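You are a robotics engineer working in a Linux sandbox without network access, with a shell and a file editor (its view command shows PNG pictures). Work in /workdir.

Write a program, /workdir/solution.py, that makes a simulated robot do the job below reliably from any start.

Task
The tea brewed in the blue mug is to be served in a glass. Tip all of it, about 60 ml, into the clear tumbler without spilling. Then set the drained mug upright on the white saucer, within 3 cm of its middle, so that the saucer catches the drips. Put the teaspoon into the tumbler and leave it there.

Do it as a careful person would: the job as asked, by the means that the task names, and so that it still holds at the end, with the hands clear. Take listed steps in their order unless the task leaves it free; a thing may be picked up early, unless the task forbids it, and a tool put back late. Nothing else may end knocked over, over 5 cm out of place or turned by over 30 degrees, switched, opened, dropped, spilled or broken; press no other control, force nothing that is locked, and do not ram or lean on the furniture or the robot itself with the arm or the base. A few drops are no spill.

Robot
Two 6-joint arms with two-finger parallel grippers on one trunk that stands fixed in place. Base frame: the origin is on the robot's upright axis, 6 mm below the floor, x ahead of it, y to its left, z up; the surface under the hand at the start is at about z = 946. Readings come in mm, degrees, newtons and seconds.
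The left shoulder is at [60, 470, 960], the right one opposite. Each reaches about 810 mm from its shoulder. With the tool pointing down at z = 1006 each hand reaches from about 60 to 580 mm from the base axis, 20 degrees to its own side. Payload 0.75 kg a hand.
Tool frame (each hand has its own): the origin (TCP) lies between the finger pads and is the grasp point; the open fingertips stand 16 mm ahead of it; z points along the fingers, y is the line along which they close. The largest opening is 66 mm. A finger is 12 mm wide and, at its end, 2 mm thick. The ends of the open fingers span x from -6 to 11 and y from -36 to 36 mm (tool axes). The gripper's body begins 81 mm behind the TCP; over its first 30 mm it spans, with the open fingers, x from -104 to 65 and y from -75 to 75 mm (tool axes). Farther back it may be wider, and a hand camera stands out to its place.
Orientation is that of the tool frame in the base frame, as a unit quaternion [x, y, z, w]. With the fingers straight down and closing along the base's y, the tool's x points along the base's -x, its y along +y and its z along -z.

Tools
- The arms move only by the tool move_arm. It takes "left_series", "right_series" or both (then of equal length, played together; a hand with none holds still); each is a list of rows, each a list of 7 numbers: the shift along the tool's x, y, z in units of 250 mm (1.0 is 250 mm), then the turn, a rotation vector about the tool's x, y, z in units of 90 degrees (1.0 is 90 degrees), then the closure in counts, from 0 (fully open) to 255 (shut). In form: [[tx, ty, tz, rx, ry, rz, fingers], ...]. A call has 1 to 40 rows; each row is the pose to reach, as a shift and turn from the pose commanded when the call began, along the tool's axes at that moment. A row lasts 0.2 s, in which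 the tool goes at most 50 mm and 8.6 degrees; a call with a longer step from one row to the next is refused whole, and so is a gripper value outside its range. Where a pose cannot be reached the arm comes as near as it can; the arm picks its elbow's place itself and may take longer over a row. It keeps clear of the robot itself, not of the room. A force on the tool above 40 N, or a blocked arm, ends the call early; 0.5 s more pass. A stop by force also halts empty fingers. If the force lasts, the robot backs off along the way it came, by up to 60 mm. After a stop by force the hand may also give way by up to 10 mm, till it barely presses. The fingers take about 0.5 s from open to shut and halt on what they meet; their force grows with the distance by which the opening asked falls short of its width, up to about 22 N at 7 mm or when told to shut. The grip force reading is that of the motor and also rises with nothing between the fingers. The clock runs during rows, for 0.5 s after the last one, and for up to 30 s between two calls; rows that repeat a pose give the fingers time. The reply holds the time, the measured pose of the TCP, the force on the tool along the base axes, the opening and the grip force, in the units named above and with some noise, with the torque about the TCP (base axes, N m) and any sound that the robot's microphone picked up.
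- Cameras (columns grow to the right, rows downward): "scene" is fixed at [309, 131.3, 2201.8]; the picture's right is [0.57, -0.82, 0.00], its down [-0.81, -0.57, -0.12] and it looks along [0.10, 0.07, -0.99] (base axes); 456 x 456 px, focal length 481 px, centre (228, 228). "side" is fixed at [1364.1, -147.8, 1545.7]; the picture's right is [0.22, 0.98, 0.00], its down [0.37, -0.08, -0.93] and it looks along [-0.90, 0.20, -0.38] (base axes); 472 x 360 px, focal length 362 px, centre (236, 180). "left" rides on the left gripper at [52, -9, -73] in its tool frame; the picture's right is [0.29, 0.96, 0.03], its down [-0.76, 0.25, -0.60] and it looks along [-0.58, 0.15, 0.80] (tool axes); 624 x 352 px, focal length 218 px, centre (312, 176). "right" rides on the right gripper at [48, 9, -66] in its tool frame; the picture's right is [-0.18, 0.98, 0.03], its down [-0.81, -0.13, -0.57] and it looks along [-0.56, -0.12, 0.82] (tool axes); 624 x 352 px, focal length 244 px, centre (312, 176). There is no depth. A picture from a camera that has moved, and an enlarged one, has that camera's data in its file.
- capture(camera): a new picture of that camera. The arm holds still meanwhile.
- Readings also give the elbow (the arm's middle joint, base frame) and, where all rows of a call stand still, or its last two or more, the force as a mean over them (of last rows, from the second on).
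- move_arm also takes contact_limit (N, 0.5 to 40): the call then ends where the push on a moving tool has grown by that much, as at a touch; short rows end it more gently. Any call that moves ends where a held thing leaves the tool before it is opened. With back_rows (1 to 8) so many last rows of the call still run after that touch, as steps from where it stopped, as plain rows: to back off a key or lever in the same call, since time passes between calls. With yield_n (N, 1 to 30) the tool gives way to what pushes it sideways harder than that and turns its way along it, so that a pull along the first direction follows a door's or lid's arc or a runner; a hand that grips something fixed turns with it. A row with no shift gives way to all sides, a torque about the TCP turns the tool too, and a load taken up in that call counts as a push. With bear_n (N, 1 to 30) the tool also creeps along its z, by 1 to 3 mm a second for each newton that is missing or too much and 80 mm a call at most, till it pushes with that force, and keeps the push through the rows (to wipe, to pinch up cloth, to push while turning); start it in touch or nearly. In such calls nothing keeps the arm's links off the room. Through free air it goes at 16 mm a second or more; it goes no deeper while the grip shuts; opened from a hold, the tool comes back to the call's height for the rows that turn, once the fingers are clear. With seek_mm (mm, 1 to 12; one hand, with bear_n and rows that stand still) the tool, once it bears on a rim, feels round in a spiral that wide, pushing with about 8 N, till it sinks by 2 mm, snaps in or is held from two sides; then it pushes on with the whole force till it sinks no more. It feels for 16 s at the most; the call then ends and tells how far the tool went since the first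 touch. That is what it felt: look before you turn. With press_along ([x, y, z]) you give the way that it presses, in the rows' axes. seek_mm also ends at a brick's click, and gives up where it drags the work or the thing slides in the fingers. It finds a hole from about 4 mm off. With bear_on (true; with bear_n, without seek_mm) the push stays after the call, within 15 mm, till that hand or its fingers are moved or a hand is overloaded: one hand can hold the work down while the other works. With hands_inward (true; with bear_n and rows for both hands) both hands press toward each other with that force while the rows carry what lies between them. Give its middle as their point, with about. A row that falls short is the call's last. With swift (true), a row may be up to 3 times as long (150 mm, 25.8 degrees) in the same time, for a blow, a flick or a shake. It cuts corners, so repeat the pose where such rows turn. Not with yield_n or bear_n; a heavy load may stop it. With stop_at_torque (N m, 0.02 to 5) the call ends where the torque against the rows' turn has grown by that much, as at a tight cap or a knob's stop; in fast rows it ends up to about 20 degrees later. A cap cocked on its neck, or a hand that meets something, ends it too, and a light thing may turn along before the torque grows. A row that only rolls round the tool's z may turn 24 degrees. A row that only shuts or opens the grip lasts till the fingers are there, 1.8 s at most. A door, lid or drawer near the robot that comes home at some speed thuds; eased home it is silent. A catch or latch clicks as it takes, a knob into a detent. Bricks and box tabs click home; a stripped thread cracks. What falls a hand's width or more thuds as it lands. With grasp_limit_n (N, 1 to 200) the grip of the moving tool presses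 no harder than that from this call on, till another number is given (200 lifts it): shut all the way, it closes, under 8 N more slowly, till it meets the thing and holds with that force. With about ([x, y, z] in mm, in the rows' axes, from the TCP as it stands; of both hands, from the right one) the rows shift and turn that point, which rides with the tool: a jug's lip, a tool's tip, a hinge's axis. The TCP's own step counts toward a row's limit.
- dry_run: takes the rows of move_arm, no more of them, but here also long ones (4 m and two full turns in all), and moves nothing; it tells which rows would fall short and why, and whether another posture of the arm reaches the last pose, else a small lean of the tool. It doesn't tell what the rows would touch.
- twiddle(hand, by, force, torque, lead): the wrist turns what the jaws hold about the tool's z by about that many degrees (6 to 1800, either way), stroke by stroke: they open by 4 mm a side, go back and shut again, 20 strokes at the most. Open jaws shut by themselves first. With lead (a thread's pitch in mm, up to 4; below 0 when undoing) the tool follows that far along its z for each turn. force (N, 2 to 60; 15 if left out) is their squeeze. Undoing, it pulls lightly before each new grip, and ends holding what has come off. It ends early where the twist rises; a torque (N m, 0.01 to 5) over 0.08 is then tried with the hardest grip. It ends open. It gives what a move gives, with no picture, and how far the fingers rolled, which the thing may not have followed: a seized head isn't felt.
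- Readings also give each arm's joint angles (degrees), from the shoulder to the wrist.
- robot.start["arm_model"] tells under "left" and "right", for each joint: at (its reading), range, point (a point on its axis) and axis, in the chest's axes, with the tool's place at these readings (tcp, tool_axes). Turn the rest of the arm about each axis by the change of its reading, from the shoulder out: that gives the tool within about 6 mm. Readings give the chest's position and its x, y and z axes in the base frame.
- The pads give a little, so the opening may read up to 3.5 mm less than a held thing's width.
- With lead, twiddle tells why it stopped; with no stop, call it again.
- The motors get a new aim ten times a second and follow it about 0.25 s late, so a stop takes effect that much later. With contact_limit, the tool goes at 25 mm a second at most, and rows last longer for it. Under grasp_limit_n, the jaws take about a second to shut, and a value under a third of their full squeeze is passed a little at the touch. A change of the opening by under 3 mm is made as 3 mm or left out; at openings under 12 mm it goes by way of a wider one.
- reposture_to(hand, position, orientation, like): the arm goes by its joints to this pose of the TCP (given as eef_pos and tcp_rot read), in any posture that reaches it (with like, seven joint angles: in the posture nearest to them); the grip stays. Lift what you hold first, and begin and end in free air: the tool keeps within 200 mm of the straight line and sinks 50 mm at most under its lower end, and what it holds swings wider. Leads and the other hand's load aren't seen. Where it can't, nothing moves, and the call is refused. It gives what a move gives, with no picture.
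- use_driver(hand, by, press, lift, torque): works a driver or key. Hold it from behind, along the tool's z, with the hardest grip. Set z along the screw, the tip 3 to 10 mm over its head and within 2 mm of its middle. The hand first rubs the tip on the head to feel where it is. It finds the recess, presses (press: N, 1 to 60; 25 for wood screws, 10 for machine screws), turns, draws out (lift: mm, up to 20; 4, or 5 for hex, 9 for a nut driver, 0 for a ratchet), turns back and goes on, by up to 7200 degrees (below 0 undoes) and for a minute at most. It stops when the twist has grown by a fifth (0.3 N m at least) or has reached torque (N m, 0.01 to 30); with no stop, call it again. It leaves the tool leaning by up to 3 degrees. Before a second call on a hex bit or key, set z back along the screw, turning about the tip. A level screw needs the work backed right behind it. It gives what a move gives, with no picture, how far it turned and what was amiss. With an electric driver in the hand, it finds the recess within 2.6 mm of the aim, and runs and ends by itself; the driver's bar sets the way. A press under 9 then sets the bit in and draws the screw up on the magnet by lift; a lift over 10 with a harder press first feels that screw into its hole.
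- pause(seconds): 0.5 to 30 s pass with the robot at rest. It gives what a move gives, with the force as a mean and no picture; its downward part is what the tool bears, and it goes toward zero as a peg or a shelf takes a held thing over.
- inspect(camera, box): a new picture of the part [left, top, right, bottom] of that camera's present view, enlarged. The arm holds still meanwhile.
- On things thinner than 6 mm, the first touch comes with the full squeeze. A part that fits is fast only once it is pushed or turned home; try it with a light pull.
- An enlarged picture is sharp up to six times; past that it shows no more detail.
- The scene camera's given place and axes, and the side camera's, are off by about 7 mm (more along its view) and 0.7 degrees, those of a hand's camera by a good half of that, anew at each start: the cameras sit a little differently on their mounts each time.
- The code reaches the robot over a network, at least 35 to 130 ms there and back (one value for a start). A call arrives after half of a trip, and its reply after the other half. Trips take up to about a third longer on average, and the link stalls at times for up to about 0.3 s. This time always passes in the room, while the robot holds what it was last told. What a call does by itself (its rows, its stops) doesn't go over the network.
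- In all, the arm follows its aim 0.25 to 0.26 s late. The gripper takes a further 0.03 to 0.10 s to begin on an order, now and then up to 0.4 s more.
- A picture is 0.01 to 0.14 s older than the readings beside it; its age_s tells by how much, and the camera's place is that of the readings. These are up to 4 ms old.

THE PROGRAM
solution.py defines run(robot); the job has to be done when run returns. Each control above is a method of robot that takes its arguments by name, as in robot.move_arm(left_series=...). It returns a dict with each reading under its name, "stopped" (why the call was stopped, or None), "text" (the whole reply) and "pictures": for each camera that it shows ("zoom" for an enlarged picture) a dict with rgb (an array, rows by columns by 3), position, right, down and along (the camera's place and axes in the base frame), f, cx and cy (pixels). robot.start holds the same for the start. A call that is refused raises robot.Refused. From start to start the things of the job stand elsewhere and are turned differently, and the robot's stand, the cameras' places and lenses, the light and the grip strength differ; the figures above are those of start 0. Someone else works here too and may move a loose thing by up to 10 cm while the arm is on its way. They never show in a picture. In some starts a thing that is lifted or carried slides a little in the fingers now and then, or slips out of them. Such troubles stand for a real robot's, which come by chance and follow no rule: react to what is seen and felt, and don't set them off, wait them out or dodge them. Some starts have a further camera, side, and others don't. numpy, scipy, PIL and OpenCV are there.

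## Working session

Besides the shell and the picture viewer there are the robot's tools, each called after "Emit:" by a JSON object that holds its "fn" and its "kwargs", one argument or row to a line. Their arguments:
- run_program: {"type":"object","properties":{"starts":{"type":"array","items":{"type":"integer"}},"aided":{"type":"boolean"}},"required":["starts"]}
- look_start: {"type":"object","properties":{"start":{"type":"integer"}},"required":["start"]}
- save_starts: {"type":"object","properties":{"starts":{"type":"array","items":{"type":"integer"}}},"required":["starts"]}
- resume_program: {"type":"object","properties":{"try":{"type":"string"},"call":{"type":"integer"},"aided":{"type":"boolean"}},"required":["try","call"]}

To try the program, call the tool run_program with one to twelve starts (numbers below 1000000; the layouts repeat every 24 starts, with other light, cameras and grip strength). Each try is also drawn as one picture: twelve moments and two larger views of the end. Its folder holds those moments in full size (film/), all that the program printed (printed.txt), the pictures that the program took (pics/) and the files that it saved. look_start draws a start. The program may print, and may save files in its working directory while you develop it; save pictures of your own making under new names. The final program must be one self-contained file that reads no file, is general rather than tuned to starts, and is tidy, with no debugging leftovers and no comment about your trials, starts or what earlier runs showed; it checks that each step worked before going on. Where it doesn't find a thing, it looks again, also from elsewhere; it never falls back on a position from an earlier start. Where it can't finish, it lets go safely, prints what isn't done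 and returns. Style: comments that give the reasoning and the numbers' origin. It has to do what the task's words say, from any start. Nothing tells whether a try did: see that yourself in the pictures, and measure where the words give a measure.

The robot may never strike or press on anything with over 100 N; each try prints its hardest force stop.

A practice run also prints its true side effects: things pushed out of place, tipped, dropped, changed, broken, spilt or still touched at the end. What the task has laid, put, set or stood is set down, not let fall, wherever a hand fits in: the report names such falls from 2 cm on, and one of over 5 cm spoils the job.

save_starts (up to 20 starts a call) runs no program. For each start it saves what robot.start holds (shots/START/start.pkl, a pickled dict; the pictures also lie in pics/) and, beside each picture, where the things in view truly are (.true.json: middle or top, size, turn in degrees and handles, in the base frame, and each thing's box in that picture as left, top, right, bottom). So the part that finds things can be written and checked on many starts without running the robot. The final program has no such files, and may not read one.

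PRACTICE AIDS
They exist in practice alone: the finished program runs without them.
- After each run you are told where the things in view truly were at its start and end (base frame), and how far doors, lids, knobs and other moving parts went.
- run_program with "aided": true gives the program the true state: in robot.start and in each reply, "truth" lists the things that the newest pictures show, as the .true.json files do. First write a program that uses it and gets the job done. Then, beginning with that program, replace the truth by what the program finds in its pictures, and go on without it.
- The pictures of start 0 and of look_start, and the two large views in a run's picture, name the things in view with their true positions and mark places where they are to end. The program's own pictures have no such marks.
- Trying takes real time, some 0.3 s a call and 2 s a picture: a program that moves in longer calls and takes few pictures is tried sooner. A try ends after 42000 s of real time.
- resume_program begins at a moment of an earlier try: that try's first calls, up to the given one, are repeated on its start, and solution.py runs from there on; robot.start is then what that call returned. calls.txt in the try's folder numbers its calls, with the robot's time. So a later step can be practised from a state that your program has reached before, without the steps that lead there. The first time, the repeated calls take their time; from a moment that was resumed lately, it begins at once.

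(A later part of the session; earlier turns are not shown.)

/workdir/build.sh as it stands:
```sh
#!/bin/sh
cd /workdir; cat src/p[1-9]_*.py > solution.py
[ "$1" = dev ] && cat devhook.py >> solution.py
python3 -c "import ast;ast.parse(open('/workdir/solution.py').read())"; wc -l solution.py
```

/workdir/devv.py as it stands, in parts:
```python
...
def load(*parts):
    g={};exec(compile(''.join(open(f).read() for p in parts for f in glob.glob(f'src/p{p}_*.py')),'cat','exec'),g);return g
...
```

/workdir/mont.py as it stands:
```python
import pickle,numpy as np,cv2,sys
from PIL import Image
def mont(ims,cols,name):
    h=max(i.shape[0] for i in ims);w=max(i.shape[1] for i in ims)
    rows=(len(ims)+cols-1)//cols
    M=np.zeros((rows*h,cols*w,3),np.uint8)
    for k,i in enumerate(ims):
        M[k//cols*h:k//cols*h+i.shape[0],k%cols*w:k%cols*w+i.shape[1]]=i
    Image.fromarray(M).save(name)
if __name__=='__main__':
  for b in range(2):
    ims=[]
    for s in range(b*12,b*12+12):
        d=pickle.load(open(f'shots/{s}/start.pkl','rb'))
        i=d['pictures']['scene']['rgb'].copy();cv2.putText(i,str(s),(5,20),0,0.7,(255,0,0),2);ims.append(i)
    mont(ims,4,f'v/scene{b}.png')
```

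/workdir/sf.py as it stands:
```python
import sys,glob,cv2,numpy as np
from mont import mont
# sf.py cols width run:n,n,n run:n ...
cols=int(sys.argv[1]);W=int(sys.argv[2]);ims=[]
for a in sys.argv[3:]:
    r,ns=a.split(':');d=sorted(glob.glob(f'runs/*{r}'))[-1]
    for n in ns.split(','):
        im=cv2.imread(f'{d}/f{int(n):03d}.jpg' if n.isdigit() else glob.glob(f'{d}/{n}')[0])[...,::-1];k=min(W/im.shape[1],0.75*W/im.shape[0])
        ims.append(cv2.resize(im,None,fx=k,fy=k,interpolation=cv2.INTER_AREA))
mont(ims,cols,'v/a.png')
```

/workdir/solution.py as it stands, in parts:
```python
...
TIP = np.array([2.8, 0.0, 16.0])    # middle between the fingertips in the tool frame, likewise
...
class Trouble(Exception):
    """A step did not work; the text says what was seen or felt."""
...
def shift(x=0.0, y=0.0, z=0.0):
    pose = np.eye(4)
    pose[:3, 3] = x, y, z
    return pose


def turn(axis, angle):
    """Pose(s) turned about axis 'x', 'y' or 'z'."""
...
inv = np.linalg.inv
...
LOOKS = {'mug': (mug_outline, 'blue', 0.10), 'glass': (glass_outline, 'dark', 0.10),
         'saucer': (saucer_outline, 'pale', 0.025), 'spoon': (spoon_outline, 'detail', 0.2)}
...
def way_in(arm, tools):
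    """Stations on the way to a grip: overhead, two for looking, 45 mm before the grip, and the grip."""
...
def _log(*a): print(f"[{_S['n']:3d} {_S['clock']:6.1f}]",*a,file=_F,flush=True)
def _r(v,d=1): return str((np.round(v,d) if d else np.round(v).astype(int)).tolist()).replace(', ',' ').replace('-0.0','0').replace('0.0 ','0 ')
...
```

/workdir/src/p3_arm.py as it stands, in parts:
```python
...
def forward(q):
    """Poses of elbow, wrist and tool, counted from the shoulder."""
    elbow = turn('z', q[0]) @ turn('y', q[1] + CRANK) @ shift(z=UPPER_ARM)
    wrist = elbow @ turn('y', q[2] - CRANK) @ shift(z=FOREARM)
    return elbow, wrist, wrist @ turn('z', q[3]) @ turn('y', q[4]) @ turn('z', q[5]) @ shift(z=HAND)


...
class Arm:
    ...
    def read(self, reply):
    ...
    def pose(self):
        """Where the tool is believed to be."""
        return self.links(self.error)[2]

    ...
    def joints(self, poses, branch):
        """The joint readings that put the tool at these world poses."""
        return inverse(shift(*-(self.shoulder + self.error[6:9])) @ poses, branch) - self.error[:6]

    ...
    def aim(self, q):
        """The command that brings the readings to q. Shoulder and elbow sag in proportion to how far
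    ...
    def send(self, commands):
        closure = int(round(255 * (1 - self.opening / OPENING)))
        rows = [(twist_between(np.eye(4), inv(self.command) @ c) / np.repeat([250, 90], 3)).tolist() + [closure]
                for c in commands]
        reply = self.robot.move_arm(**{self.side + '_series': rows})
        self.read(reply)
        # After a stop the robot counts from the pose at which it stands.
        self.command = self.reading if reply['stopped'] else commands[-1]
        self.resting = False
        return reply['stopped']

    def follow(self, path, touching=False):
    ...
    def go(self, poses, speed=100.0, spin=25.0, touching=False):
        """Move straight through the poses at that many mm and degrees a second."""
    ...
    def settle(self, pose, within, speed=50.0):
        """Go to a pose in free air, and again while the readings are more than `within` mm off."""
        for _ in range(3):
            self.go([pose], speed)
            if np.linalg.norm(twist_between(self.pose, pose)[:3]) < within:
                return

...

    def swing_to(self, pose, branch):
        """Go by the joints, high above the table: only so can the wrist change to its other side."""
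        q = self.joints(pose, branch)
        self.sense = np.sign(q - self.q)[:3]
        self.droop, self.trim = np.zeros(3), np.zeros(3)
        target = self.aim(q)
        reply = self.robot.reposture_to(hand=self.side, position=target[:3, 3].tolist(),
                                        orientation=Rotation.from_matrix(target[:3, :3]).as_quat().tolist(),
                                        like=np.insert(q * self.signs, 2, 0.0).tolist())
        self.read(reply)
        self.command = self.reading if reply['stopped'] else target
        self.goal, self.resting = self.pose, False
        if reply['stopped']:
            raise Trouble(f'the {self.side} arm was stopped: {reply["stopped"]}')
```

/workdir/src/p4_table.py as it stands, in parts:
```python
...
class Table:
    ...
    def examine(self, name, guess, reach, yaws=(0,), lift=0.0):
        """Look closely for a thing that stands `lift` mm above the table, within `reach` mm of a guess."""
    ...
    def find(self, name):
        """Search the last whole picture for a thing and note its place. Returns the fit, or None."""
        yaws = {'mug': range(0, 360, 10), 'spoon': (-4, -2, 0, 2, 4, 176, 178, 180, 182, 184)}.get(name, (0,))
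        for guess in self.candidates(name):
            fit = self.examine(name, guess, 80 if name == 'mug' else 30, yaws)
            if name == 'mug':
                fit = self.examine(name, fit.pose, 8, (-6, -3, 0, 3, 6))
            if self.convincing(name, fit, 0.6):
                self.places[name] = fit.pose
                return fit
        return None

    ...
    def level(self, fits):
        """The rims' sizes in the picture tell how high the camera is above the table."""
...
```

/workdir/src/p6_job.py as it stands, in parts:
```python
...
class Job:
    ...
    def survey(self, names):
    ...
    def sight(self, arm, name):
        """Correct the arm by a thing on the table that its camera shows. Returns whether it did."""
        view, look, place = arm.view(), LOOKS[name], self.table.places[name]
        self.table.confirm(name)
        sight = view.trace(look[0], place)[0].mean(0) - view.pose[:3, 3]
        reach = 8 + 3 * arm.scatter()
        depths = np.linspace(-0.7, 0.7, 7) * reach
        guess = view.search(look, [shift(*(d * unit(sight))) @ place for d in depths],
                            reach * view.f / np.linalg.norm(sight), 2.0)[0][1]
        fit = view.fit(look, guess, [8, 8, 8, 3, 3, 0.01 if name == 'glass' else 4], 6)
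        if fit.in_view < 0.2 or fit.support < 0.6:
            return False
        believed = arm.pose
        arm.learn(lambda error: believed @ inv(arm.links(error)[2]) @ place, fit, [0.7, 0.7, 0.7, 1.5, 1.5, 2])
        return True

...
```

```bash
cd /workdir && for d in runs/011_*; do echo $d; grep "RESULT\|STOPPED" $d/log.txt | cut -c21-150; done
```

```text
runs/011_start14
14 0 13 56 lift w 9.6 slip [0.5 -0.2 0.3 0.7 0.3 -1.2] true tilt/yaw 3 -78.0 bel 3 -81
14 0 13 56 roll w 9.6 slip [0.1 -0.6 0.1 -0.1 1.1 -1.8] true tilt/yaw 3 -78.0 bel 3 -79
  down [612.0, 247.0, 994.0] -77.0 0
18 0 13 56 lift w 9.6 slip [1.5 -0.5 0.9 -2.2 1.8 -1.5] true tilt/yaw 5 -70.0 bel 2 -74
18 0 13 56 roll w 9.6 slip [0.2 -1.2 1.4 -4.2 4.7 -2.7] true tilt/yaw 6 -69.0 bel 6 -71
  down [612.0, 249.0, 994.0] -61.0 0
22 0 13 56 lift w 10.0 slip [0.9 -0.5 0.7 -0.9 1.8 -1.5] true tilt/yaw 5 -57.0 bel 3 -60
 move_arm stopped in row 4 (left hand): the force on the tool passed its limit at 40 N (the readings are from after the stop); the
 move_arm stopped in row 16 (left hand): the force on the tool passed its limit at 40 N (the readings are from after the stop); th
22 0 13 56 roll w 10.0 slip [0.3 -0.8 1.1 -1.8 3.8 -2.3] true tilt/yaw 4 -57.0 bel 4 -58
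  down [612.0, 249.0, 994.0] -75.0 0
26 0 13 56 lift w 10.4 slip [0.4 0 -0.3 -0.6 2.0 -5.4] true tilt/yaw 8 -58.0 bel 7 -56
26 0 13 56 roll w 10.0 slip [-0.3 0 -0.2 -0.3 5.8 -5.5] true tilt/yaw 8 -58.0 bel 8 -56
runs/011_start22
```

```bash
cd /workdir && awk '/RESULT 18 0 13 56 roll/,/RESULT 26 0 13 56 lift/' runs/011_start14/log.txt | grep -v "confirm.ex\|find.ex\|fit " | cut -c1-150; tail -n 3 runs/011_start22/log.txt | cut -c1-300
```

```text
[ 77   65.0] RESULT 18 0 13 56 roll w 9.6 slip [0.2 -1.2 1.4 -4.2 4.7 -2.7] true tilt/yaw 6 -69.0 bel 6 -71
[ 78   66.1]    TRUTH blue mug [607, 249, 1036] -74 6 [984, 1089] [[623, 198, 1046]]
[ 78   66.1]  move l 2 at [618 195 1043] off [1.4 1.6 -1.4 -1.6 -0.2 0.8] q [-38 28 78 80 47 -96] w 9.6 
[ 79   67.3]    TRUTH blue mug [606, 248, 1017] -74 5 [965, 1070] [[621, 197, 1027]]
[ 79   67.3]  move l 3 at [616 195 1025] off [-0.5 0.8 3.3 -1.3 -0.7 0.6] q [-38 29 81 84 46 -101] w 9.6 
[ 80   68.0]    TRUTH blue mug [606, 249, 1014] -74 5 [962, 1066] [[621, 197, 1023]]
[ 80   68.0]  move l 1 at [617 195 1021] off [-0.2 0.7 -0.6 -0.9 -0.5 0.5] q [-38 29 81 84 47 -101] w 9.6 
[ 81   69.0]    TRUTH blue mug [606, 248, 1011] -74 5 [959, 1063] [[622, 196, 1020]]
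[ 81   69.0]  move l 2 at [616 194 1018] off [-0.2 0.1 0.7 -1.3 -0.7 0.6] q [-38 30 81 85 46 -102] w 9.6 T
[ 82   69.9]    TRUTH blue mug [605, 247, 1005] -74 6 [952, 1057] [[621, 196, 1014]]
[ 82   69.9]  move l 2 at [616 193 1012] off [-0.8 -0.4 -1.4 -1.5 -0.5 0.5] q [-38 30 82 85 46 -103] w 9.6 T
[ 83   70.9]    TRUTH blue mug [605, 247, 1003] -74 5 [951, 1056] [[621, 196, 1013]]
[ 83   70.9]  move l 2 at [616 194 1011] off [-1.1 -0.3 1.1 -1.5 -0.8 0.3] q [-38 30 82 87 46 -104] w 9.6 T
[ 84   72.0]    TRUTH blue mug [606, 247, 1001] -74 5 [948, 1053] [[621, 196, 1010]]
[ 84   72.0]  move l 3 at [616 193 1008] off [-0.5 -1.0 2.5 -1.4 -0.7 0.3] q [-38 30 82 87 46 -105] w 9.6 T
[ 85   73.2]    TRUTH blue mug [606, 247, 998] -74 5 [945, 1050] [[621, 196, 1007]]
[ 85   73.2]  move l 3 at [616 193 1005] off [-0.9 -0.5 3.3 -1.3 -0.8 0.2] q [-38 30 83 87 46 -105] w 9.6 T
[ 86   74.5]    TRUTH blue mug [606, 247, 997] -74 5 [945, 1048] [[621, 196, 1006]]
[ 86   74.5]  move l 4 at [616 193 1004] off [-0.8 -1.0 6.1 -0.8 -1.1 0.1] q [-38 31 83 88 46 -106] w 9.6 T
[ 86   74.5] == let_go
[ 87   75.2]    TRUTH blue mug [606, 247, 996] -75 4 [946, 1047] [[620, 195, 1005]]
[ 87   75.2]  move l 1 at [616 192 1003] off [-0.3 -0.6 -0.8 0.3 -0.1 -0.2] q [-38 31 83 89 46 -106] w 9.6 T
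[ 88   77.4]    TRUTH blue mug [612, 249, 994] -61 0 [947, 1042] [[637, 203, 1002]]
[ 88   77.4]  open 28.0 28.4
[ 89   79.2]  move l 6 at [572 185 1012] off [-0.7 -0.4 -3.1 0.1 -0.3 -0.1] q [-43 25 91 89 50 -109] w 28.4 
[ 90   82.1]  move l 11 at [541 179 1181] off [0.7 -0.8 1.3 -0.4 -1.0 -0.1] q [-46 14 75 69 58 -77] w 28.4 
[ 91   82.9]  move l 1 at [540 179 1177] off [-0.5 -0.9 -3.4 -0.3 -0.3 -0.1] q [-46 14 75 69 58 -77] w 66.0 
[ 92   85.0]  swing l at [300 470 1158] off [-0.3 0.4 0.9 0.5 -0.4 0.2] q [1 -18 89 0 110 3]
[ 92   85.0] RESULT   down [612.0, 249.0, 994.0] -61.0 0
[ 92   85.0] == survey
[ 95   85.0] find mug ('[600.5 263.8 940.0]', '-61.5', 'above', '-0.2')
[ 95   85.0] == take
[ 96   87.4]  swing l at [524 221 1178] off [0.2 0.1 -2.3 0.3 0.7 0.1] q [-47 19 64 65 81 -76]
[ 97   89.0]  move l 5 at [552 190 1096] off [-0.4 -0.1 -2.3 0.4 0.4 0.2] q [-47 28 65 67 77 -86] w 66.0 
[100   90.2]  move l 3 at [572 168 1045] off [0.8 -1.0 1.1 0.3 0 -0.1] q [-47 36 62 68 75 -90] w 66.0 
[102   90.2]   learn left d [1.3 1.0 -0.4 0.6 -0.3 -0.2] res [-0.1 -0.1 -0.1 -0.3 0.5 0.9] slip [0.1 -1.3 1.4 -4.3 4.8 -2.8] sc 2.8
[103   91.4]  move l 2 at [597 182 1016] off [0.7 1.8 -0.2 0.2 0 0.2] q [-44 40 61 69 72 -92] w 66.0 
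[105   91.4]   learn left d [0 0.2 -0.3 -0.1 -0.1 0] res [-0.1 0 0.1 0.3 0.2 0.5] slip [0.1 -1.3 1.4 -4.3 4.8 -2.8] sc 2.0
[106   92.5]  move l 2 at [609 187 1012] off [-0.1 0.1 0.7 -0.1 -0.1 0.3] q [-43 41 59 69 71 -91] w 28.0 
[108   92.5]   learn left d [0.1 0.2 0.4 -0.1 0 0] res [-0.1 -0.1 -0.1 0 0.2 0.2] slip [0.1 -1.3 1.4 -4.3 4.8 -2.8] sc 1.7
[109   93.4]  move l 1 at [613 188 1010] off [0.5 -0.2 0.2 0 -0.1 0.3] q [-42 42 58 69 71 -91] w 28.0 
[110   95.0]    TRUTH blue mug [612, 250, 994] -61 0 [947, 1042] [[638, 203, 1002]]
[110   95.0]  move l 5 at [632 200 998] off [-1.6 -0.2 -1.4 0.1 0.1 0.5] q [-40 44 56 69 69 -90] w 28.0 
[111   95.7]  move l 1 at [633 199 999] off [0.1 -1.1 -0.8 0 -0.1 0.4] q [-40 45 55 69 69 -90] w 28.0 
[112   97.0]    TRUTH blue mug [613, 249, 994] -60 0 [947, 1042] [[639, 202, 1002]]
[112   97.0]  open 0.0 10.0
[114   99.6]    TRUTH blue mug [611, 245, 1036] -57 5 [984, 1089] [[640, 201, 1047]]
[114   99.6]  move l 5 at [635 198 1043] off [1.5 -1.0 -0.7 -1.0 -0.8 0.1] q [-40 43 49 66 71 -84] w 10.0 
[114   99.6]   held mug [636.9 198.6 1039.4] tilt 1.2 yaw -61.4 TRUE-BELIEF [1.8 0.3 0.6]
[115   99.6]   learn left d [0 0 0 0 0 0.0] res [-0.1 -0.2 0.1 -0.2 0.5 -0.1] slip [0.9 -0.5 0.7 -0.9 1.8 -1.5] sc 3.1
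[115   99.6]   held mug [637.3 198.2 1038.2] tilt 2.8 yaw -60.0 TRUE-BELIEF [1.4 0.7 1.8]
[115   99.6] RESULT 22 0 13 56 lift w 10.0 slip [0.9 -0.5 0.7 -0.9 1.8 -1.5] true tilt/yaw 5 -57.0 bel 3 -60
[116  100.8]    TRUTH blue mug [610, 246, 1079] -57 4 [1027, 1132] [[639, 201, 1090]]
[116  100.8]  move l 3 at [635 198 1087] off [1.1 -0.7 -7.3 -0.8 -0.5 -0.1] q [-40 44 40 63 74 -75] w 10.0 
[117  102.8]    TRUTH blue mug [608, 227, 1088] -42 36 [1011, 1165] [[639, 202, 1125]]
[117  102.8]  move l 7 at [633 201 1121] off [-0.8 1.7 7.1 -0.9 -1.3 0.0] q [-40 44 32 62 77 -104] w 10.0 
[118  104.0]    TRUTH blue mug [606, 232, 1080] -45 29 [1006, 1154] [[638, 202, 1112]]
[118  104.0] STOPPED move_arm stopped in row 4 (left hand): the force on the tool passed its limit at 40 N (the readings are from after the stop); the
[118  104.0]  move l 11 at [633 200 1108] off [-1.3 1.4 64.2 -23.6 -13.1 10.4] q [-40 43 36 62 76 -99] w 10.0 
[119  107.7]    TRUTH blue mug [607, 247, 1090] -57 6 [1036, 1144] [[637, 203, 1102]]
[119  107.7] STOPPED move_arm stopped in row 16 (left hand): the force on the tool passed its limit at 40 N (the readings are from after the stop); th
[119  107.7]  move l 19 at [632 200 1099] off [-1.8 1.3 54.6 -2.1 -1.2 0.4] q [-40 43 39 63 75 -75] w 10.0 
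[120  111.4]    TRUTH blue mug [608, 248, 1052] -57 4 [999, 1105] [[637, 204, 1063]]
[120  111.4]  move l 15 at [632 201 1060] off [-1.5 2.1 16.3 -1.0 -2.0 0.1] q [-40 42 49 67 71 -84] w 10.0 
[121  111.4]    TRUTH blue mug [608, 249, 1052] -57 4 [1000, 1105] [[637, 205, 1064]]
[121  111.4]   learn left d [0 0 0 0 0 0.0] res [-0.1 -0.2 0 -0.1 0.4 -0.1] slip [0.8 -0.6 0.8 -1.0 2.7 -1.7] sc 4.7
[121  111.4]   held mug [634.5 201.2 1055.2] tilt 3.3 yaw -59.7 TRUE-BELIEF [1.2 1.7 1.8]
[122  111.4]   learn left d [-0.4 -0.2 0.9 -0.3 -0.1 0.3] res [0 -0.1 1.4 -0.1 0 1.0] slip [0.3 -0.8 1.1 -1.8 3.8 -2.3] sc 3.6
[122  111.4]   held mug [634.5 201.1 1056.5] tilt 4.5 yaw -58.5 TRUE-BELIEF [1.2 1.8 0.5]
[122  111.4] RESULT 22 0 13 56 roll w 10.0 slip [0.3 -0.8 1.1 -1.8 3.8 -2.3] true tilt/yaw 4 -57.0 bel 4 -58
[123  113.2]    TRUTH blue mug [611, 251, 1052] -76 4 [1000, 1104] [[624, 200, 1063]]
[123  113.2]  move l 5 at [619 197 1060] off [1.6 3.3 15.5 -1.2 -2.0 0.9] q [-38 27 75 72 47 -87] w 10.0 
[124  114.5]    TRUTH blue mug [609, 249, 1026] -76 4 [974, 1078] [[622, 197, 1037]]
[124  114.5]  move l 4 at [616 195 1035] off [-0.5 0.9 12.9 -1.1 -1.8 0.4] q [-38 28 78 76 46 -93] w 10.0 
[125  115.5]    TRUTH blue mug [610, 248, 1022] -76 3 [970, 1073] [[623, 196, 1032]]
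[125  115.5]  move l 2 at [617 194 1030] off [0.3 0.1 8.0 -0.9 -1.8 0.5] q [-38 29 78 77 46 -94] w 10.0 
[126  116.2]    TRUTH blue mug [611, 248, 1018] -76 3 [967, 1070] [[623, 196, 1028]]
[126  116.2]  move l 1 at [618 194 1026] off [0.6 -0.1 4.5 -0.6 -1.4 0.4] q [-38 29 78 77 46 -93] w 10.0 
[127  117.6]    TRUTH blue mug [610, 248, 1012] -76 3 [961, 1064] [[623, 196, 1022]]
[127  117.6]  move l 4 at [618 194 1020] off [0.5 -0.3 2.4 -0.4 -1.3 0.5] q [-38 30 79 77 46 -94] w 10.0 T
[128  118.7]    TRUTH blue mug [610, 248, 1008] -77 3 [957, 1060] [[623, 197, 1018]]
[128  118.7]  move l 3 at [617 194 1016] off [0.1 0.3 2.1 -0.5 -1.1 0.3] q [-38 30 79 78 46 -95] w 10.0 T
[129  119.9]    TRUTH blue mug [610, 249, 1006] -76 3 [954, 1057] [[623, 197, 1016]]
[129  119.9]  move l 3 at [617 195 1013] off [0.3 0.8 3.7 -0.6 -1.7 0.3] q [-38 30 80 79 46 -97] w 10.0 T
[130  121.2]    TRUTH blue mug [611, 248, 1001] -76 3 [950, 1053] [[623, 196, 1011]]
[130  121.2]  move l 4 at [618 194 1009] off [0.8 0.2 3.4 -0.5 -1.5 0.4] q [-38 30 80 79 46 -97] w 10.0 T
[131  122.6]    TRUTH blue mug [609, 249, 997] -76 3 [945, 1048] [[622, 197, 1007]]
[131  122.6]  move l 4 at [616 195 1005] off [-0.8 1.1 2.8 -0.5 -1.2 0.5] q [-38 30 80 80 46 -98] w 10.0 T
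[132  123.7]    TRUTH blue mug [611, 248, 996] -77 3 [945, 1047] [[623, 196, 1006]]
[132  123.7]  move l 3 at [617 194 1004] off [0.5 0.2 5.9 -0.2 -1.7 0.1] q [-38 31 81 81 45 -99] w 10.0 T
[132  123.7] == let_go
[133  124.5]  move l 1 at [617 194 1002] off [-0.6 -0.2 -1.3 0.6 -0.7 -0.5] q [-38 30 81 83 45 -100] w 10.0 T
[134  126.7]    TRUTH blue mug [612, 249, 994] -75 0 [947, 1042] [[626, 198, 1002]]
[134  126.7]  open 28.0 28.0
[135  128.4]  move l 6 at [575 187 1015] off [0.2 0.7 -1.5 0.9 -0.8 -0.5] q [-42 24 89 85 49 -103] w 28.0 
[136  131.1]  move l 11 at [544 179 1178] off [-1.5 -3.2 -1.7 0.7 -1.3 -0.8] q [-46 15 73 65 58 -72] w 28.0 
[137  131.9]  move l 1 at [543 181 1182] off [-1.8 -0.6 2.3 0.5 -1.4 -0.4] q [-45 15 72 65 59 -72] w 66.0 
[138  133.9]  swing l at [300 470 1158] off [-0.2 0.4 0.7 0.4 -0.6 0.5] q [1 -18 89 -1 110 3]
[138  133.9] RESULT   down [612.0, 249.0, 994.0] -75.0 0
[138  133.9] == survey
[141  133.9] find mug ('[604.6 265.2 940.0]', '-58.9', 'above', '0.3')
[141  133.9] == take
[142  136.3]  swing l at [519 240 1177] off [0.1 -0.3 -3.0 0.1 0.4 0.2] q [-45 18 64 60 83 -74]
[143  137.8]  move l 5 at [557 200 1096] off [-0.9 0.1 -2.9 0.3 0.5 0] q [-45 30 60 62 79 -82] w 66.0 
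[146  139.3]  move l 4 at [581 172 1048] off [-1.0 -1.8 -0.1 0.4 0.1 0.2] q [-46 40 52 62 79 -84] w 66.0 
[148  139.3]   learn left d [3.6 0 1.1 -1.1 -1.2 3.4] res [-0.4 -0.8 0 -2.0 -0.6 -10.7] slip [0.6 -0.6 1.0 -1.3 4.0 -1.6] sc 2.7
[149  140.5]  move l 2 at [605 184 1019] off [-0.8 2.3 -0.7 0.2 0 0.7] q [-43 40 57 63 72 -85] w 66.0 
[151  140.5]   learn left d [2.8 0.9 -0.3 0.2 0 2.0] res [-0.2 -0.3 0.2 -1.4 -1.3 -9.0] slip [0.8 -0.4 1.0 -1.1 4.0 -1.4] sc 1.9
[152  141.6]  move l 2 at [617 190 1009] off [-0.6 1.3 -4.1 0.1 0 0.7] q [-42 40 59 64 68 -85] w 28.0 
[153  142.3]  move l 1 at [618 189 1013] off [0.8 0.4 0.2 -0.1 -0.4 0.3] q [-42 40 59 64 68 -85] w 28.0 
[155  142.3]   learn left d [1.3 0.5 0.2 0.3 0.1 1.3] res [0.3 -0.2 0.1 -1.2 -1.3 -7.8] slip [0.9 -0.3 0.9 -0.9 3.9 -1.2] sc 1.7
[156  143.5]  move l 1 at [621 191 1010] off [0.2 -0.2 -0.9 -0.1 -0.4 0.2] q [-41 39 61 64 66 -86] w 28.0 
[157  145.0]    TRUTH blue mug [618, 251, 994] -67 0 [947, 1042] [[639, 202, 1002]]
[157  145.0]  move l 5 at [640 200 1003] off [-0.2 -2.7 3.2 -0.4 -0.8 0.1] q [-39 41 58 64 64 -85] w 28.0 
[158  145.8]    TRUTH blue mug [618, 252, 994] -66 0 [947, 1042] [[640, 203, 1002]]
[158  145.8]  move l 1 at [641 202 999] off [0.3 -0.3 -0.5 -0.2 -0.5 0.2] q [-39 41 59 64 63 -85] w 28.0 
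[159  147.1]  open 0.0 11.6
[161  149.9]    TRUTH blue mug [615, 248, 1035] -58 8 [978, 1092] [[643, 204, 1049]]
[161  149.9]  move l 5 at [645 203 1043] off [4.2 -0.2 -0.2 -1.2 -1.1 0.3] q [-39 40 52 62 66 -78] w 10.4 
[161  149.9]   held mug [646.6 202.4 1039.8] tilt 1.7 yaw -58.7 TRUE-BELIEF [-4.8 -0.5 2.2]
[162  149.9]   learn left d [0 0 0 0 0 0.0] res [-0.3 -0.1 0.1 -0.2 0.6 -0.4] slip [0.4 0 -0.3 -0.6 2.0 -5.4] sc 3.2
[162  149.9]   held mug [646.3 202.0 1039.7] tilt 6.5 yaw -55.7 TRUE-BELIEF [-4.6 0 2.3]
[162  149.9] RESULT 26 0 13 56 lift w 10.4 slip [0.4 0 -0.3 -0.6 2.0 -5.4] true tilt/yaw 8 -58.0 bel 7 -56
[  9    0.0] == take
[  9    0.0] REFUSED reposture_to it found no way there; nothing moved
[  9    0.0] END
```

```bash
cd /workdir && tail -n 6 runs/011_start14/log.txt | cut -c1-160; grep -B3 "'-58.9'" runs/011_start14/log.txt | cut -c1-140; python3 -c "
import pickle
L=pickle.load(open('runs/011_start14/texts.pkl','rb'))
for n,k,t in L:
    if n in (88,118): print(n,k,t[:900],'\n')
"
```

```text
[178  169.0]  open 28.0 28.0
[179  170.7]  move l 6 at [574 182 1022] off [-0.4 -1.8 -3.7 0.2 -0.1 -0.3] q [-42 20 91 76 42 -92] w 28.0 
[180  173.3]  move l 10 at [548 179 1181] off [-1.2 -1.4 0.8 -0.2 -0.6 -0.2] q [-44 12 74 57 54 -62] w 28.0 
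[181  174.0]  move l 1 at [549 180 1182] off [-0.5 -0.3 2.4 -0.3 -0.9 0] q [-44 12 73 57 54 -62] w 66.0 
[181  174.0] REFUSED reposture_to it found no way there; nothing moved
[181  174.0] END
[138  133.9] == survey
[140  133.9]   fit 45 find.examine v1.00 s0.75 blue [0.1 -0.7 1.8 0 0 -1.4]
[141  133.9]   fit 46 find.examine v1.00 s0.80 blue [0.2 0 0.3 0 0 -4.5]
[141  133.9] find mug ('[604.6 265.2 940.0]', '-58.9', 'above', '0.3')
88 move_arm clock: 77.4
left_eef_pos: [623.0, 206.2, 1008.2]
left_tcp_rot: [-0.069, 0.801, 0.057, 0.591]
left_ft_force: [-0.3, 0.3, -0.1]
left_mean force: [-0.86, 0.63, -0.44]
left_ft_torque: [0.05, -0.07, -0.11]
left_grip_width: 28.4
left_grasp_force: 0.0
left_joint angles: [38.5, 30.8, 0.0, 82.9, -88.6, 46.1, 105.9]
left_elbow: [220.1, 343.2, 1187.0]
right_eef_pos: [300.3, -469.7, 1157.2]
right_tcp_rot: [-0.001, 1.0, 0.001, -0.004]
right_ft_force: [-2.0, 1.0, -2.0]
right_mean force: [-1.33, 0.93, -2.03]
right_ft_torque: [-0.07, -0.27, -0.05]
right_grip_width: 66.0
right_grasp_force: 0.1
right_joint angles: [0.0, -19.2, 0.0, 90.9, 0.1, 108.8, -0.1]
right_elbow: [17.1, -470.0, 1262.9]
left joints allow a turn about the tool's z of: [280.0, -70.0]
chest position: [0.2, 0.2, 960.0]
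chest axes: [[1.0, 0.0, 0.0], [0.0, 1.0, 0.0], [0.0, 0.0, 1.0]] 

118 move_arm clock: 104.0
left_eef_pos: [637.1, 210.6, 1111.4]
left_tcp_rot: [-0.4, 0.735, 0.009, 0.548]
left_ft_force: [7.6, -8.1, 0.9]
left_ft_torque: [0.05, -0.05, 0.3]
left_grip_width: 10.0
left_grasp_force: 22.7
left_joint angles: [39.9, 43.6, 0.0, 35.7, -62.1, 76.0, 99.1]
left_elbow: [252.2, 309.8, 1136.0]
right_eef_pos: [300.3, -469.7, 1157.2]
right_tcp_rot: [0.0, 1.0, 0.001, -0.004]
right_ft_force: [-1.4, 0.9, -1.7]
right_ft_torque: [-0.12, -0.26, -0.02]
right_grip_width: 66.0
right_grasp_force: 0.0
right_joint angles: [0.0, -19.2, 0.0, 90.9, 0.1, 108.8, -0.1]
right_elbow: [17.1, -470.0, 1262.9]
left joints allow a turn about the tool's z of: [270.0, -70.0]
chest position: [0.3, 0.2, 960.0]
chest axes: [[1.0, 0.0, -0.0001], [0.0, 1.0, 0.0], [0.0001, 0.0, 1.0]]
stops so far: 1, the hardest at 40 N
stopped in row 4 (left hand): the force on the tool passed its limit at 40 N (the readings are fr 
```

```bash
cd /workdir && python3 sf.py 3 624 start14:45,46,50
```

```text
(no output)
```

View /workdir/v/a.png

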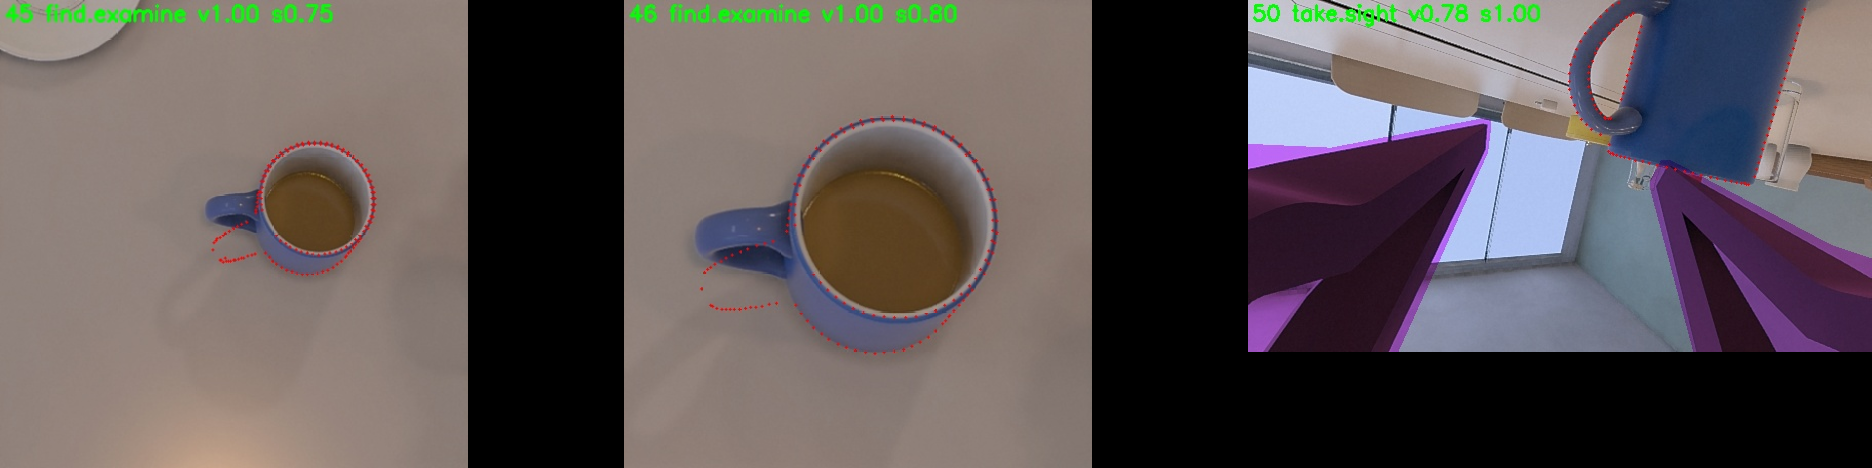

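```bash
cd /workdir && python3 - <<'EOF'
s=open('src/p4_table.py').read()
s=s.replace("fit.pose, 8, (-6, -3, 0, 3, 6))","fit.pose, 8, range(0, 360, 3))").replace("'mug': range(0, 360, 10)","'mug': range(0, 360, 30)")
open('src/p4_table.py','w').write(s)
s=open('src/p3_arm.py').read()
s=s.replace('''        self.read(reply)
        # After a stop the robot counts from the pose at which it stands.
        self.command = self.reading if reply['stopped'] else commands[-1]
        self.resting = False
        return reply['stopped']
''','''        return self.moved(reply, commands[-1])

    def moved(self, reply, command):
        self.read(reply)
        self.command, self.resting = command, False
        if reply['stopped']:
            # The robot now counts from where it stopped, and the arm has since sagged from there.
            self.sense = np.array([0.0, 1.0, 1.0])
            self.command = self.aim(self.q)
        return reply['stopped']
''')
a=s.index("    def swing_to")
s=s[:a]+'''    def swing_to(self, pose, branch):
        """Go by the joints, high above the table: only so can the wrist change to its other side."""
        q = self.joints(pose, branch)
        for share in (0.3, 0.5, 0.7, 1.0):
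            self.sense = np.sign(q - self.q)[:3]
            self.droop, self.trim = np.zeros(3), np.zeros(3)
            target = self.aim(q)
            try:
                reply = self.robot.reposture_to(
                    hand=self.side, position=target[:3, 3].tolist(), like=np.insert(q * self.signs, 2, 0.0).tolist(),
                    orientation=Rotation.from_matrix(target[:3, :3]).as_quat().tolist())
            except self.robot.Refused:
                # It may find a way from nearer by, so go part of it with the wrist on its present side.
                nearer = self.q + share * (q - self.q)
                nearer[4] = self.branch * max(self.branch * nearer[4], 11)
                steps = np.linspace(self.q, nearer, int(np.abs(nearer - self.q).max() / 4) + 2)[1:]
                self.go([shift(*(self.shoulder + self.error[6:9])) @ forward(step + self.error[:6])[2]
                         for step in steps], 200.0, 35.0)
                continue
            if self.moved(reply, target):
                raise Trouble(f'the {self.side} arm was stopped: {reply["stopped"]}')
            break
        if self.branch != branch:
            raise Trouble(f'the {self.side} wrist did not turn over')


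'''
open('src/p3_arm.py','w').write(s)
s=open('src/p6_job.py').read()
s=s.replace("[0.7, 0.7, 0.7, 1.5, 1.5, 2])","[0.7, 0.7, 0.7, 1.5, 1.5, 2])")
open('src/p6_job.py','w').write(s)
EOF
cat > x2.py <<'EOF'

def _work(self):
    self.table.level(self.survey(LOOKS))
    place=self.table.places['mug']
    arm=min(self.arms,key=lambda a:np.linalg.norm(a.shoulder-place[:3,3]))
    def G(r,z,depth,pitch=20): return self.table.places['mug']@shift(r,0,z)@turn('z',90)@turn('y',90+pitch)@shift(z=depth)@shift(*-TIP)
    W=way_in(arm,G(72,56,13));arm.swing_to(W[0],1);arm.go(W[1:3]);self.sight(arm,'mug')
    def hp(): return np.array(_S['truth']['blue mug']['handles'][0])
    for op,d in [(28,(0,1,0)),(28,(0,-1,0)),(28,(-1,0,0)),(28,(1,0,0)),(28,(0,0,1)),(20,(0,1,0)),(20,(0,0,1))]:
        arm.opening=op
        self.table.places['mug']=self.table.examine('mug',self.table.places['mug'],10,range(-21,22,3)).pose
        arm.settle(G(72,56,-17),1.5);self.sight(arm,'mug');h0=hp();arm.settle(G(72,56,-14),1.5);arm.settle(G(72,56,13),1.5,30)
        for k in range(0,30,2):
            arm.go([G(*(np.array([72,56,13])+k*np.array(d)))],10)
            if np.abs(hp()-h0).max()>1.5: break
        rel=inv(self.table.places['mug'])@arm.pose@shift(*TIP);t=rel[1,3]/rel[1,2]
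        _log('RESULT',op,d,'k',k,'at r,y,z',_r(rel[:3,3]-t*rel[:3,2]),'depth',_r(t),'moved',hp()-h0)
        arm.go([G(72,56,13),G(72,56,-17)],30)
Job.work=_work
EOF
./build.sh dev; cat x2.py >> solution.py
```

```text
1424 solution.py
```

Emit:
{"fn": "run_program", "kwargs": {
  "starts": [14,3],
  "aided": true
}}

```text
start 14: the program ran to its end; ended at 81 s after 103 calls; force stops 0; side effects: the hand isn't clear of blue mug; picture: runs/012_start14/film.png
truly, at the start (base frame, mm): blue mug middle [613.0, 249.0, 994.0], turned -80.0 degrees; tumbler middle [640.0, 437.0, 993.0], turned -108.0 degrees; saucer middle [468.0, 30.0, 957.0], turned 11.0 degrees; teaspoon middle [423.0, 515.0, 954.0], turned 69.0 degrees; bamboo trivet middle [491.0, -192.0, 950.0], turned -62.0 degrees
truly, at the end (base frame, mm): blue mug middle [627.0, 250.0, 994.0], turned -64.0 degrees; tumbler middle [640.0, 437.0, 993.0], turned -108.0 degrees; saucer middle [468.0, 30.0, 957.0], turned 11.0 degrees; teaspoon middle [423.0, 515.0, 954.0], turned 69.0 degrees; near cable flap middle [894.0, 329.0, 944.0], turned to -0.0 degrees (shut 0.0, open 100.0); far cable flap middle [973.0, 334.0, 944.0], turned to -0.0 degrees (shut 0.0, open 100.0); bamboo trivet middle [491.0, -192.0, 950.0], turned -62.0 degrees; paper napkin middle [827.0, -182.0, 947.0], its own corners [[715.0, -113.0, 948.0], [708.0, -238.0, 947.0], [940.0, -251.0, 947.0], [947.0, -126.0, 947.0]], 100% lying open
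truly, parts that move: near cable flap turns from 0 (shut) to 100 (open) degrees: -0 at the start, -0 to -0 on the way, -0 at the end; far cable flap turns from 0 (shut) to 100 (open) degrees: -0 at the start, -0 to -0 on the way, -0 at the end
clock 81.1 calls 103

start 3: the program ran to its end; ended at 74 s after 96 calls; force stops 0; side effects: the hand isn't clear of blue mug; picture: runs/012_start3/film.png
truly, at the start (base frame, mm): blue mug middle [598.0, 223.0, 993.0], turned -79.0 degrees; tumbler middle [585.0, 419.0, 992.0], turned 170.0 degrees; saucer middle [442.0, 167.0, 956.0], turned 92.0 degrees; teaspoon middle [569.0, 626.0, 953.0], turned 167.0 degrees; bamboo trivet middle [529.0, -150.0, 950.0], turned -40.0 degrees
truly, at the end (base frame, mm): blue mug middle [606.0, 223.0, 993.0], turned -69.0 degrees; tumbler middle [585.0, 419.0, 992.0], turned 170.0 degrees; saucer middle [442.0, 167.0, 956.0], turned 92.0 degrees; teaspoon middle [569.0, 626.0, 953.0], turned 167.0 degrees; bamboo trivet middle [529.0, -150.0, 950.0], turned -40.0 degrees; paper napkin middle [825.0, -112.0, 946.0], its own corners [[709.0, -49.0, 947.0], [709.0, -174.0, 946.0], [941.0, -175.0, 946.0], [941.0, -50.0, 946.0]], 100% lying open; near cable flap middle [865.0, 401.0, 943.0], turned to -0.0 degrees (shut 0.0, open 100.0); far cable flap middle [944.0, 411.0, 943.0], turned to -0.0 degrees (shut 0.0, open 100.0)
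truly, parts that move: near cable flap turns from 0 (shut) to 100 (open) degrees: -0 at the start, -0 to -0 on the way, -0 at the end; far cable flap turns from 0 (shut) to 100 (open) degrees: -0 at the start, -0 to -0 on the way, -0 at the end
clock 74.3 calls 96
```

```bash
cd /workdir && for d in runs/012_*; do echo $d; grep "RESULT\|STOPPED\|TROUB" $d/log.txt | cut -c21-150; done
```

```text
runs/012_start14
28 (0, 1, 0) k 4 at r,y,z [72.8 0 60.6] depth 13.5 moved [4. 1. 0.]
28 (0, -1, 0) k 0 at r,y,z [71.4 0 55.2] depth 13.2 moved [3. 0. 0.]
28 (-1, 0, 0) k 6 at r,y,z [66.6 0 54.4] depth 12.4 moved [3. 2. 0.]
28 (1, 0, 0) k 12 at r,y,z [82.6 0 56.4] depth 14.0 moved [ 2. -1.  0.]
28 (0, 0, 1) k 4 at r,y,z [73.2 0 58.5] depth 17.6 moved [8. 3. 0.]
20 (0, 1, 0) k 8 at r,y,z [72.3 0 60.5] depth 12.5 moved [2. 0. 0.]
20 (0, 0, 1) k 4 at r,y,z [72.1 0 56.6] depth 16.2 moved [2. 0. 0.]
runs/012_start3
28 (0, 1, 0) k 0 at r,y,z [71.3 0 55.0] depth 13.3 moved [2. 0. 0.]
28 (0, -1, 0) k 0 at r,y,z [71.0 0 54.1] depth 13.1 moved [3. 0. 0.]
28 (-1, 0, 0) k 0 at r,y,z [72.4 0 56.0] depth 13.0 moved [2. 1. 0.]
28 (1, 0, 0) k 10 at r,y,z [81.4 0 56.2] depth 13.9 moved [2. 0. 0.]
28 (0, 0, 1) k 2 at r,y,z [72.7 0 55.4] depth 14.5 moved [3. 0. 0.]
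20 (0, 1, 0) k 8 at r,y,z [72.0 0 60.7] depth 13.0 moved [2. 1. 0.]
20 (0, 0, 1) k 4 at r,y,z [72.3 0 56.2] depth 15.9 moved [2. 0. 0.]
```

```bash
cd /workdir && sed -i 's/72,56/71,49/g' x2.py && ./build.sh dev; cat x2.py >> solution.py
```

```text
1424 solution.py
```

Emit:
{"fn": "run_program", "kwargs": {
  "starts": [3,4],
  "aided": true
}}

```text
start 3: the program ran to its end; ended at 102 s after 122 calls; force stops 0; side effects: the hand isn't clear of blue mug; picture: runs/013_start3/film.png
truly, at the start (base frame, mm): blue mug middle [598.0, 223.0, 993.0], turned -79.0 degrees; tumbler middle [585.0, 419.0, 992.0], turned 170.0 degrees; saucer middle [442.0, 167.0, 956.0], turned 92.0 degrees; teaspoon middle [569.0, 626.0, 953.0], turned 167.0 degrees; bamboo trivet middle [529.0, -150.0, 950.0], turned -40.0 degrees
truly, at the end (base frame, mm): blue mug middle [603.0, 225.0, 993.0], turned -74.0 degrees; tumbler middle [585.0, 419.0, 992.0], turned 170.0 degrees; saucer middle [459.0, 159.0, 956.0], turned 101.0 degrees; teaspoon middle [569.0, 626.0, 953.0], turned 167.0 degrees; bamboo trivet middle [529.0, -150.0, 950.0], turned -40.0 degrees; near cable flap middle [865.0, 401.0, 943.0], turned to -0.0 degrees (shut 0.0, open 100.0); paper napkin middle [825.0, -112.0, 946.0], its own corners [[709.0, -49.0, 947.0], [709.0, -174.0, 946.0], [941.0, -175.0, 946.0], [941.0, -50.0, 946.0]], 100% lying open; far cable flap middle [944.0, 411.0, 943.0], turned to -0.0 degrees (shut 0.0, open 100.0)
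truly, parts that move: near cable flap turns from 0 (shut) to 100 (open) degrees: -0 at the start, -0 to -0 on the way, -0 at the end; far cable flap turns from 0 (shut) to 100 (open) degrees: -0 at the start, -0 to -0 on the way, -0 at the end
clock 102.2 calls 122

start 4: the program ran to its end; ended at 90 s after 107 calls; force stops 0; side effects: the hand isn't clear of blue mug; picture: runs/013_start4/film.png
truly, at the start (base frame, mm): blue mug middle [671.0, 583.0, 994.0], turned -58.0 degrees; tumbler middle [492.0, 705.0, 993.0], turned 11.0 degrees; saucer middle [569.0, 471.0, 957.0], turned 127.0 degrees; teaspoon middle [343.0, 845.0, 954.0], turned -82.0 degrees
truly, at the end (base frame, mm): blue mug middle [679.0, 592.0, 994.0], turned -49.0 degrees; tumbler middle [492.0, 705.0, 993.0], turned 11.0 degrees; saucer middle [576.0, 471.0, 957.0], turned 129.0 degrees; teaspoon middle [343.0, 845.0, 954.0], turned -82.0 degrees; bamboo trivet middle [830.0, 224.0, 951.0], turned -80.0 degrees; near cable flap middle [749.0, 876.0, 944.0], turned to -0.0 degrees (shut 0.0, open 100.0); paper napkin middle [1082.0, 483.0, 947.0], its own corners [[956.0, 446.0, 948.0], [1043.0, 357.0, 947.0], [1209.0, 520.0, 947.0], [1121.0, 609.0, 947.0]], 100% lying open; far cable flap middle [798.0, 938.0, 944.0], turned to -0.0 degrees (shut 0.0, open 100.0)
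truly, parts that move: near cable flap turns from 0 (shut) to 100 (open) degrees: -0 at the start, -0 to -0 on the way, -0 at the end; far cable flap turns from 0 (shut) to 100 (open) degrees: -0 at the start, -0 to -0 on the way, -0 at the end
clock 89.8 calls 107
```

```bash
cd /workdir && for d in runs/013_*; do echo $d; grep "RESULT\|STOPPED\|TROUB" $d/log.txt | cut -c21-150; done
```

```text
runs/013_start3
28 (0, 1, 0) k 6 at r,y,z [71.6 0 55.1] depth 14.1 moved [2. 0. 0.]
28 (0, -1, 0) k 14 at r,y,z [71.1 0 39.8] depth 14.4 moved [ 1. -2. -1.]
28 (-1, 0, 0) k 8 at r,y,z [63.7 0 48.0] depth 11.4 moved [-1.  4.  0.]
28 (1, 0, 0) k 10 at r,y,z [79.7 0 50.9] depth 14.9 moved [ 2. -2.  0.]
28 (0, 0, 1) k 8 at r,y,z [72.8 0 49.4] depth 19.6 moved [2. 0. 0.]
20 (0, 1, 0) k 12 at r,y,z [71.1 0 57.8] depth 11.8 moved [2. 0. 0.]
20 (0, 0, 1) k 12 at r,y,z [72.1 0 48.6] depth 23.9 moved [3. 1. 0.]
runs/013_start4
28 (0, 1, 0) k 4 at r,y,z [71.1 0 52.4] depth 14.1 moved [4. 3. 0.]
28 (0, -1, 0) k 14 at r,y,z [71.9 0 38.4] depth 13.3 moved [ 2. -1. -1.]
28 (-1, 0, 0) k 6 at r,y,z [66.0 0 46.4] depth 12.6 moved [-2.  3.  0.]
28 (1, 0, 0) k 0 at r,y,z [70 0 48.1] depth 13.8 moved [3. 2. 0.]
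28 (0, 0, 1) k 6 at r,y,z [71.3 0 49.1] depth 19.0 moved [3. 3. 0.]
20 (0, 1, 0) k 10 at r,y,z [71.9 0 57.7] depth 13.9 moved [2. 1. 0.]
20 (0, 0, 1) k 10 at r,y,z [71.9 0 49.4] depth 22.6 moved [4. 3. 0.]
```

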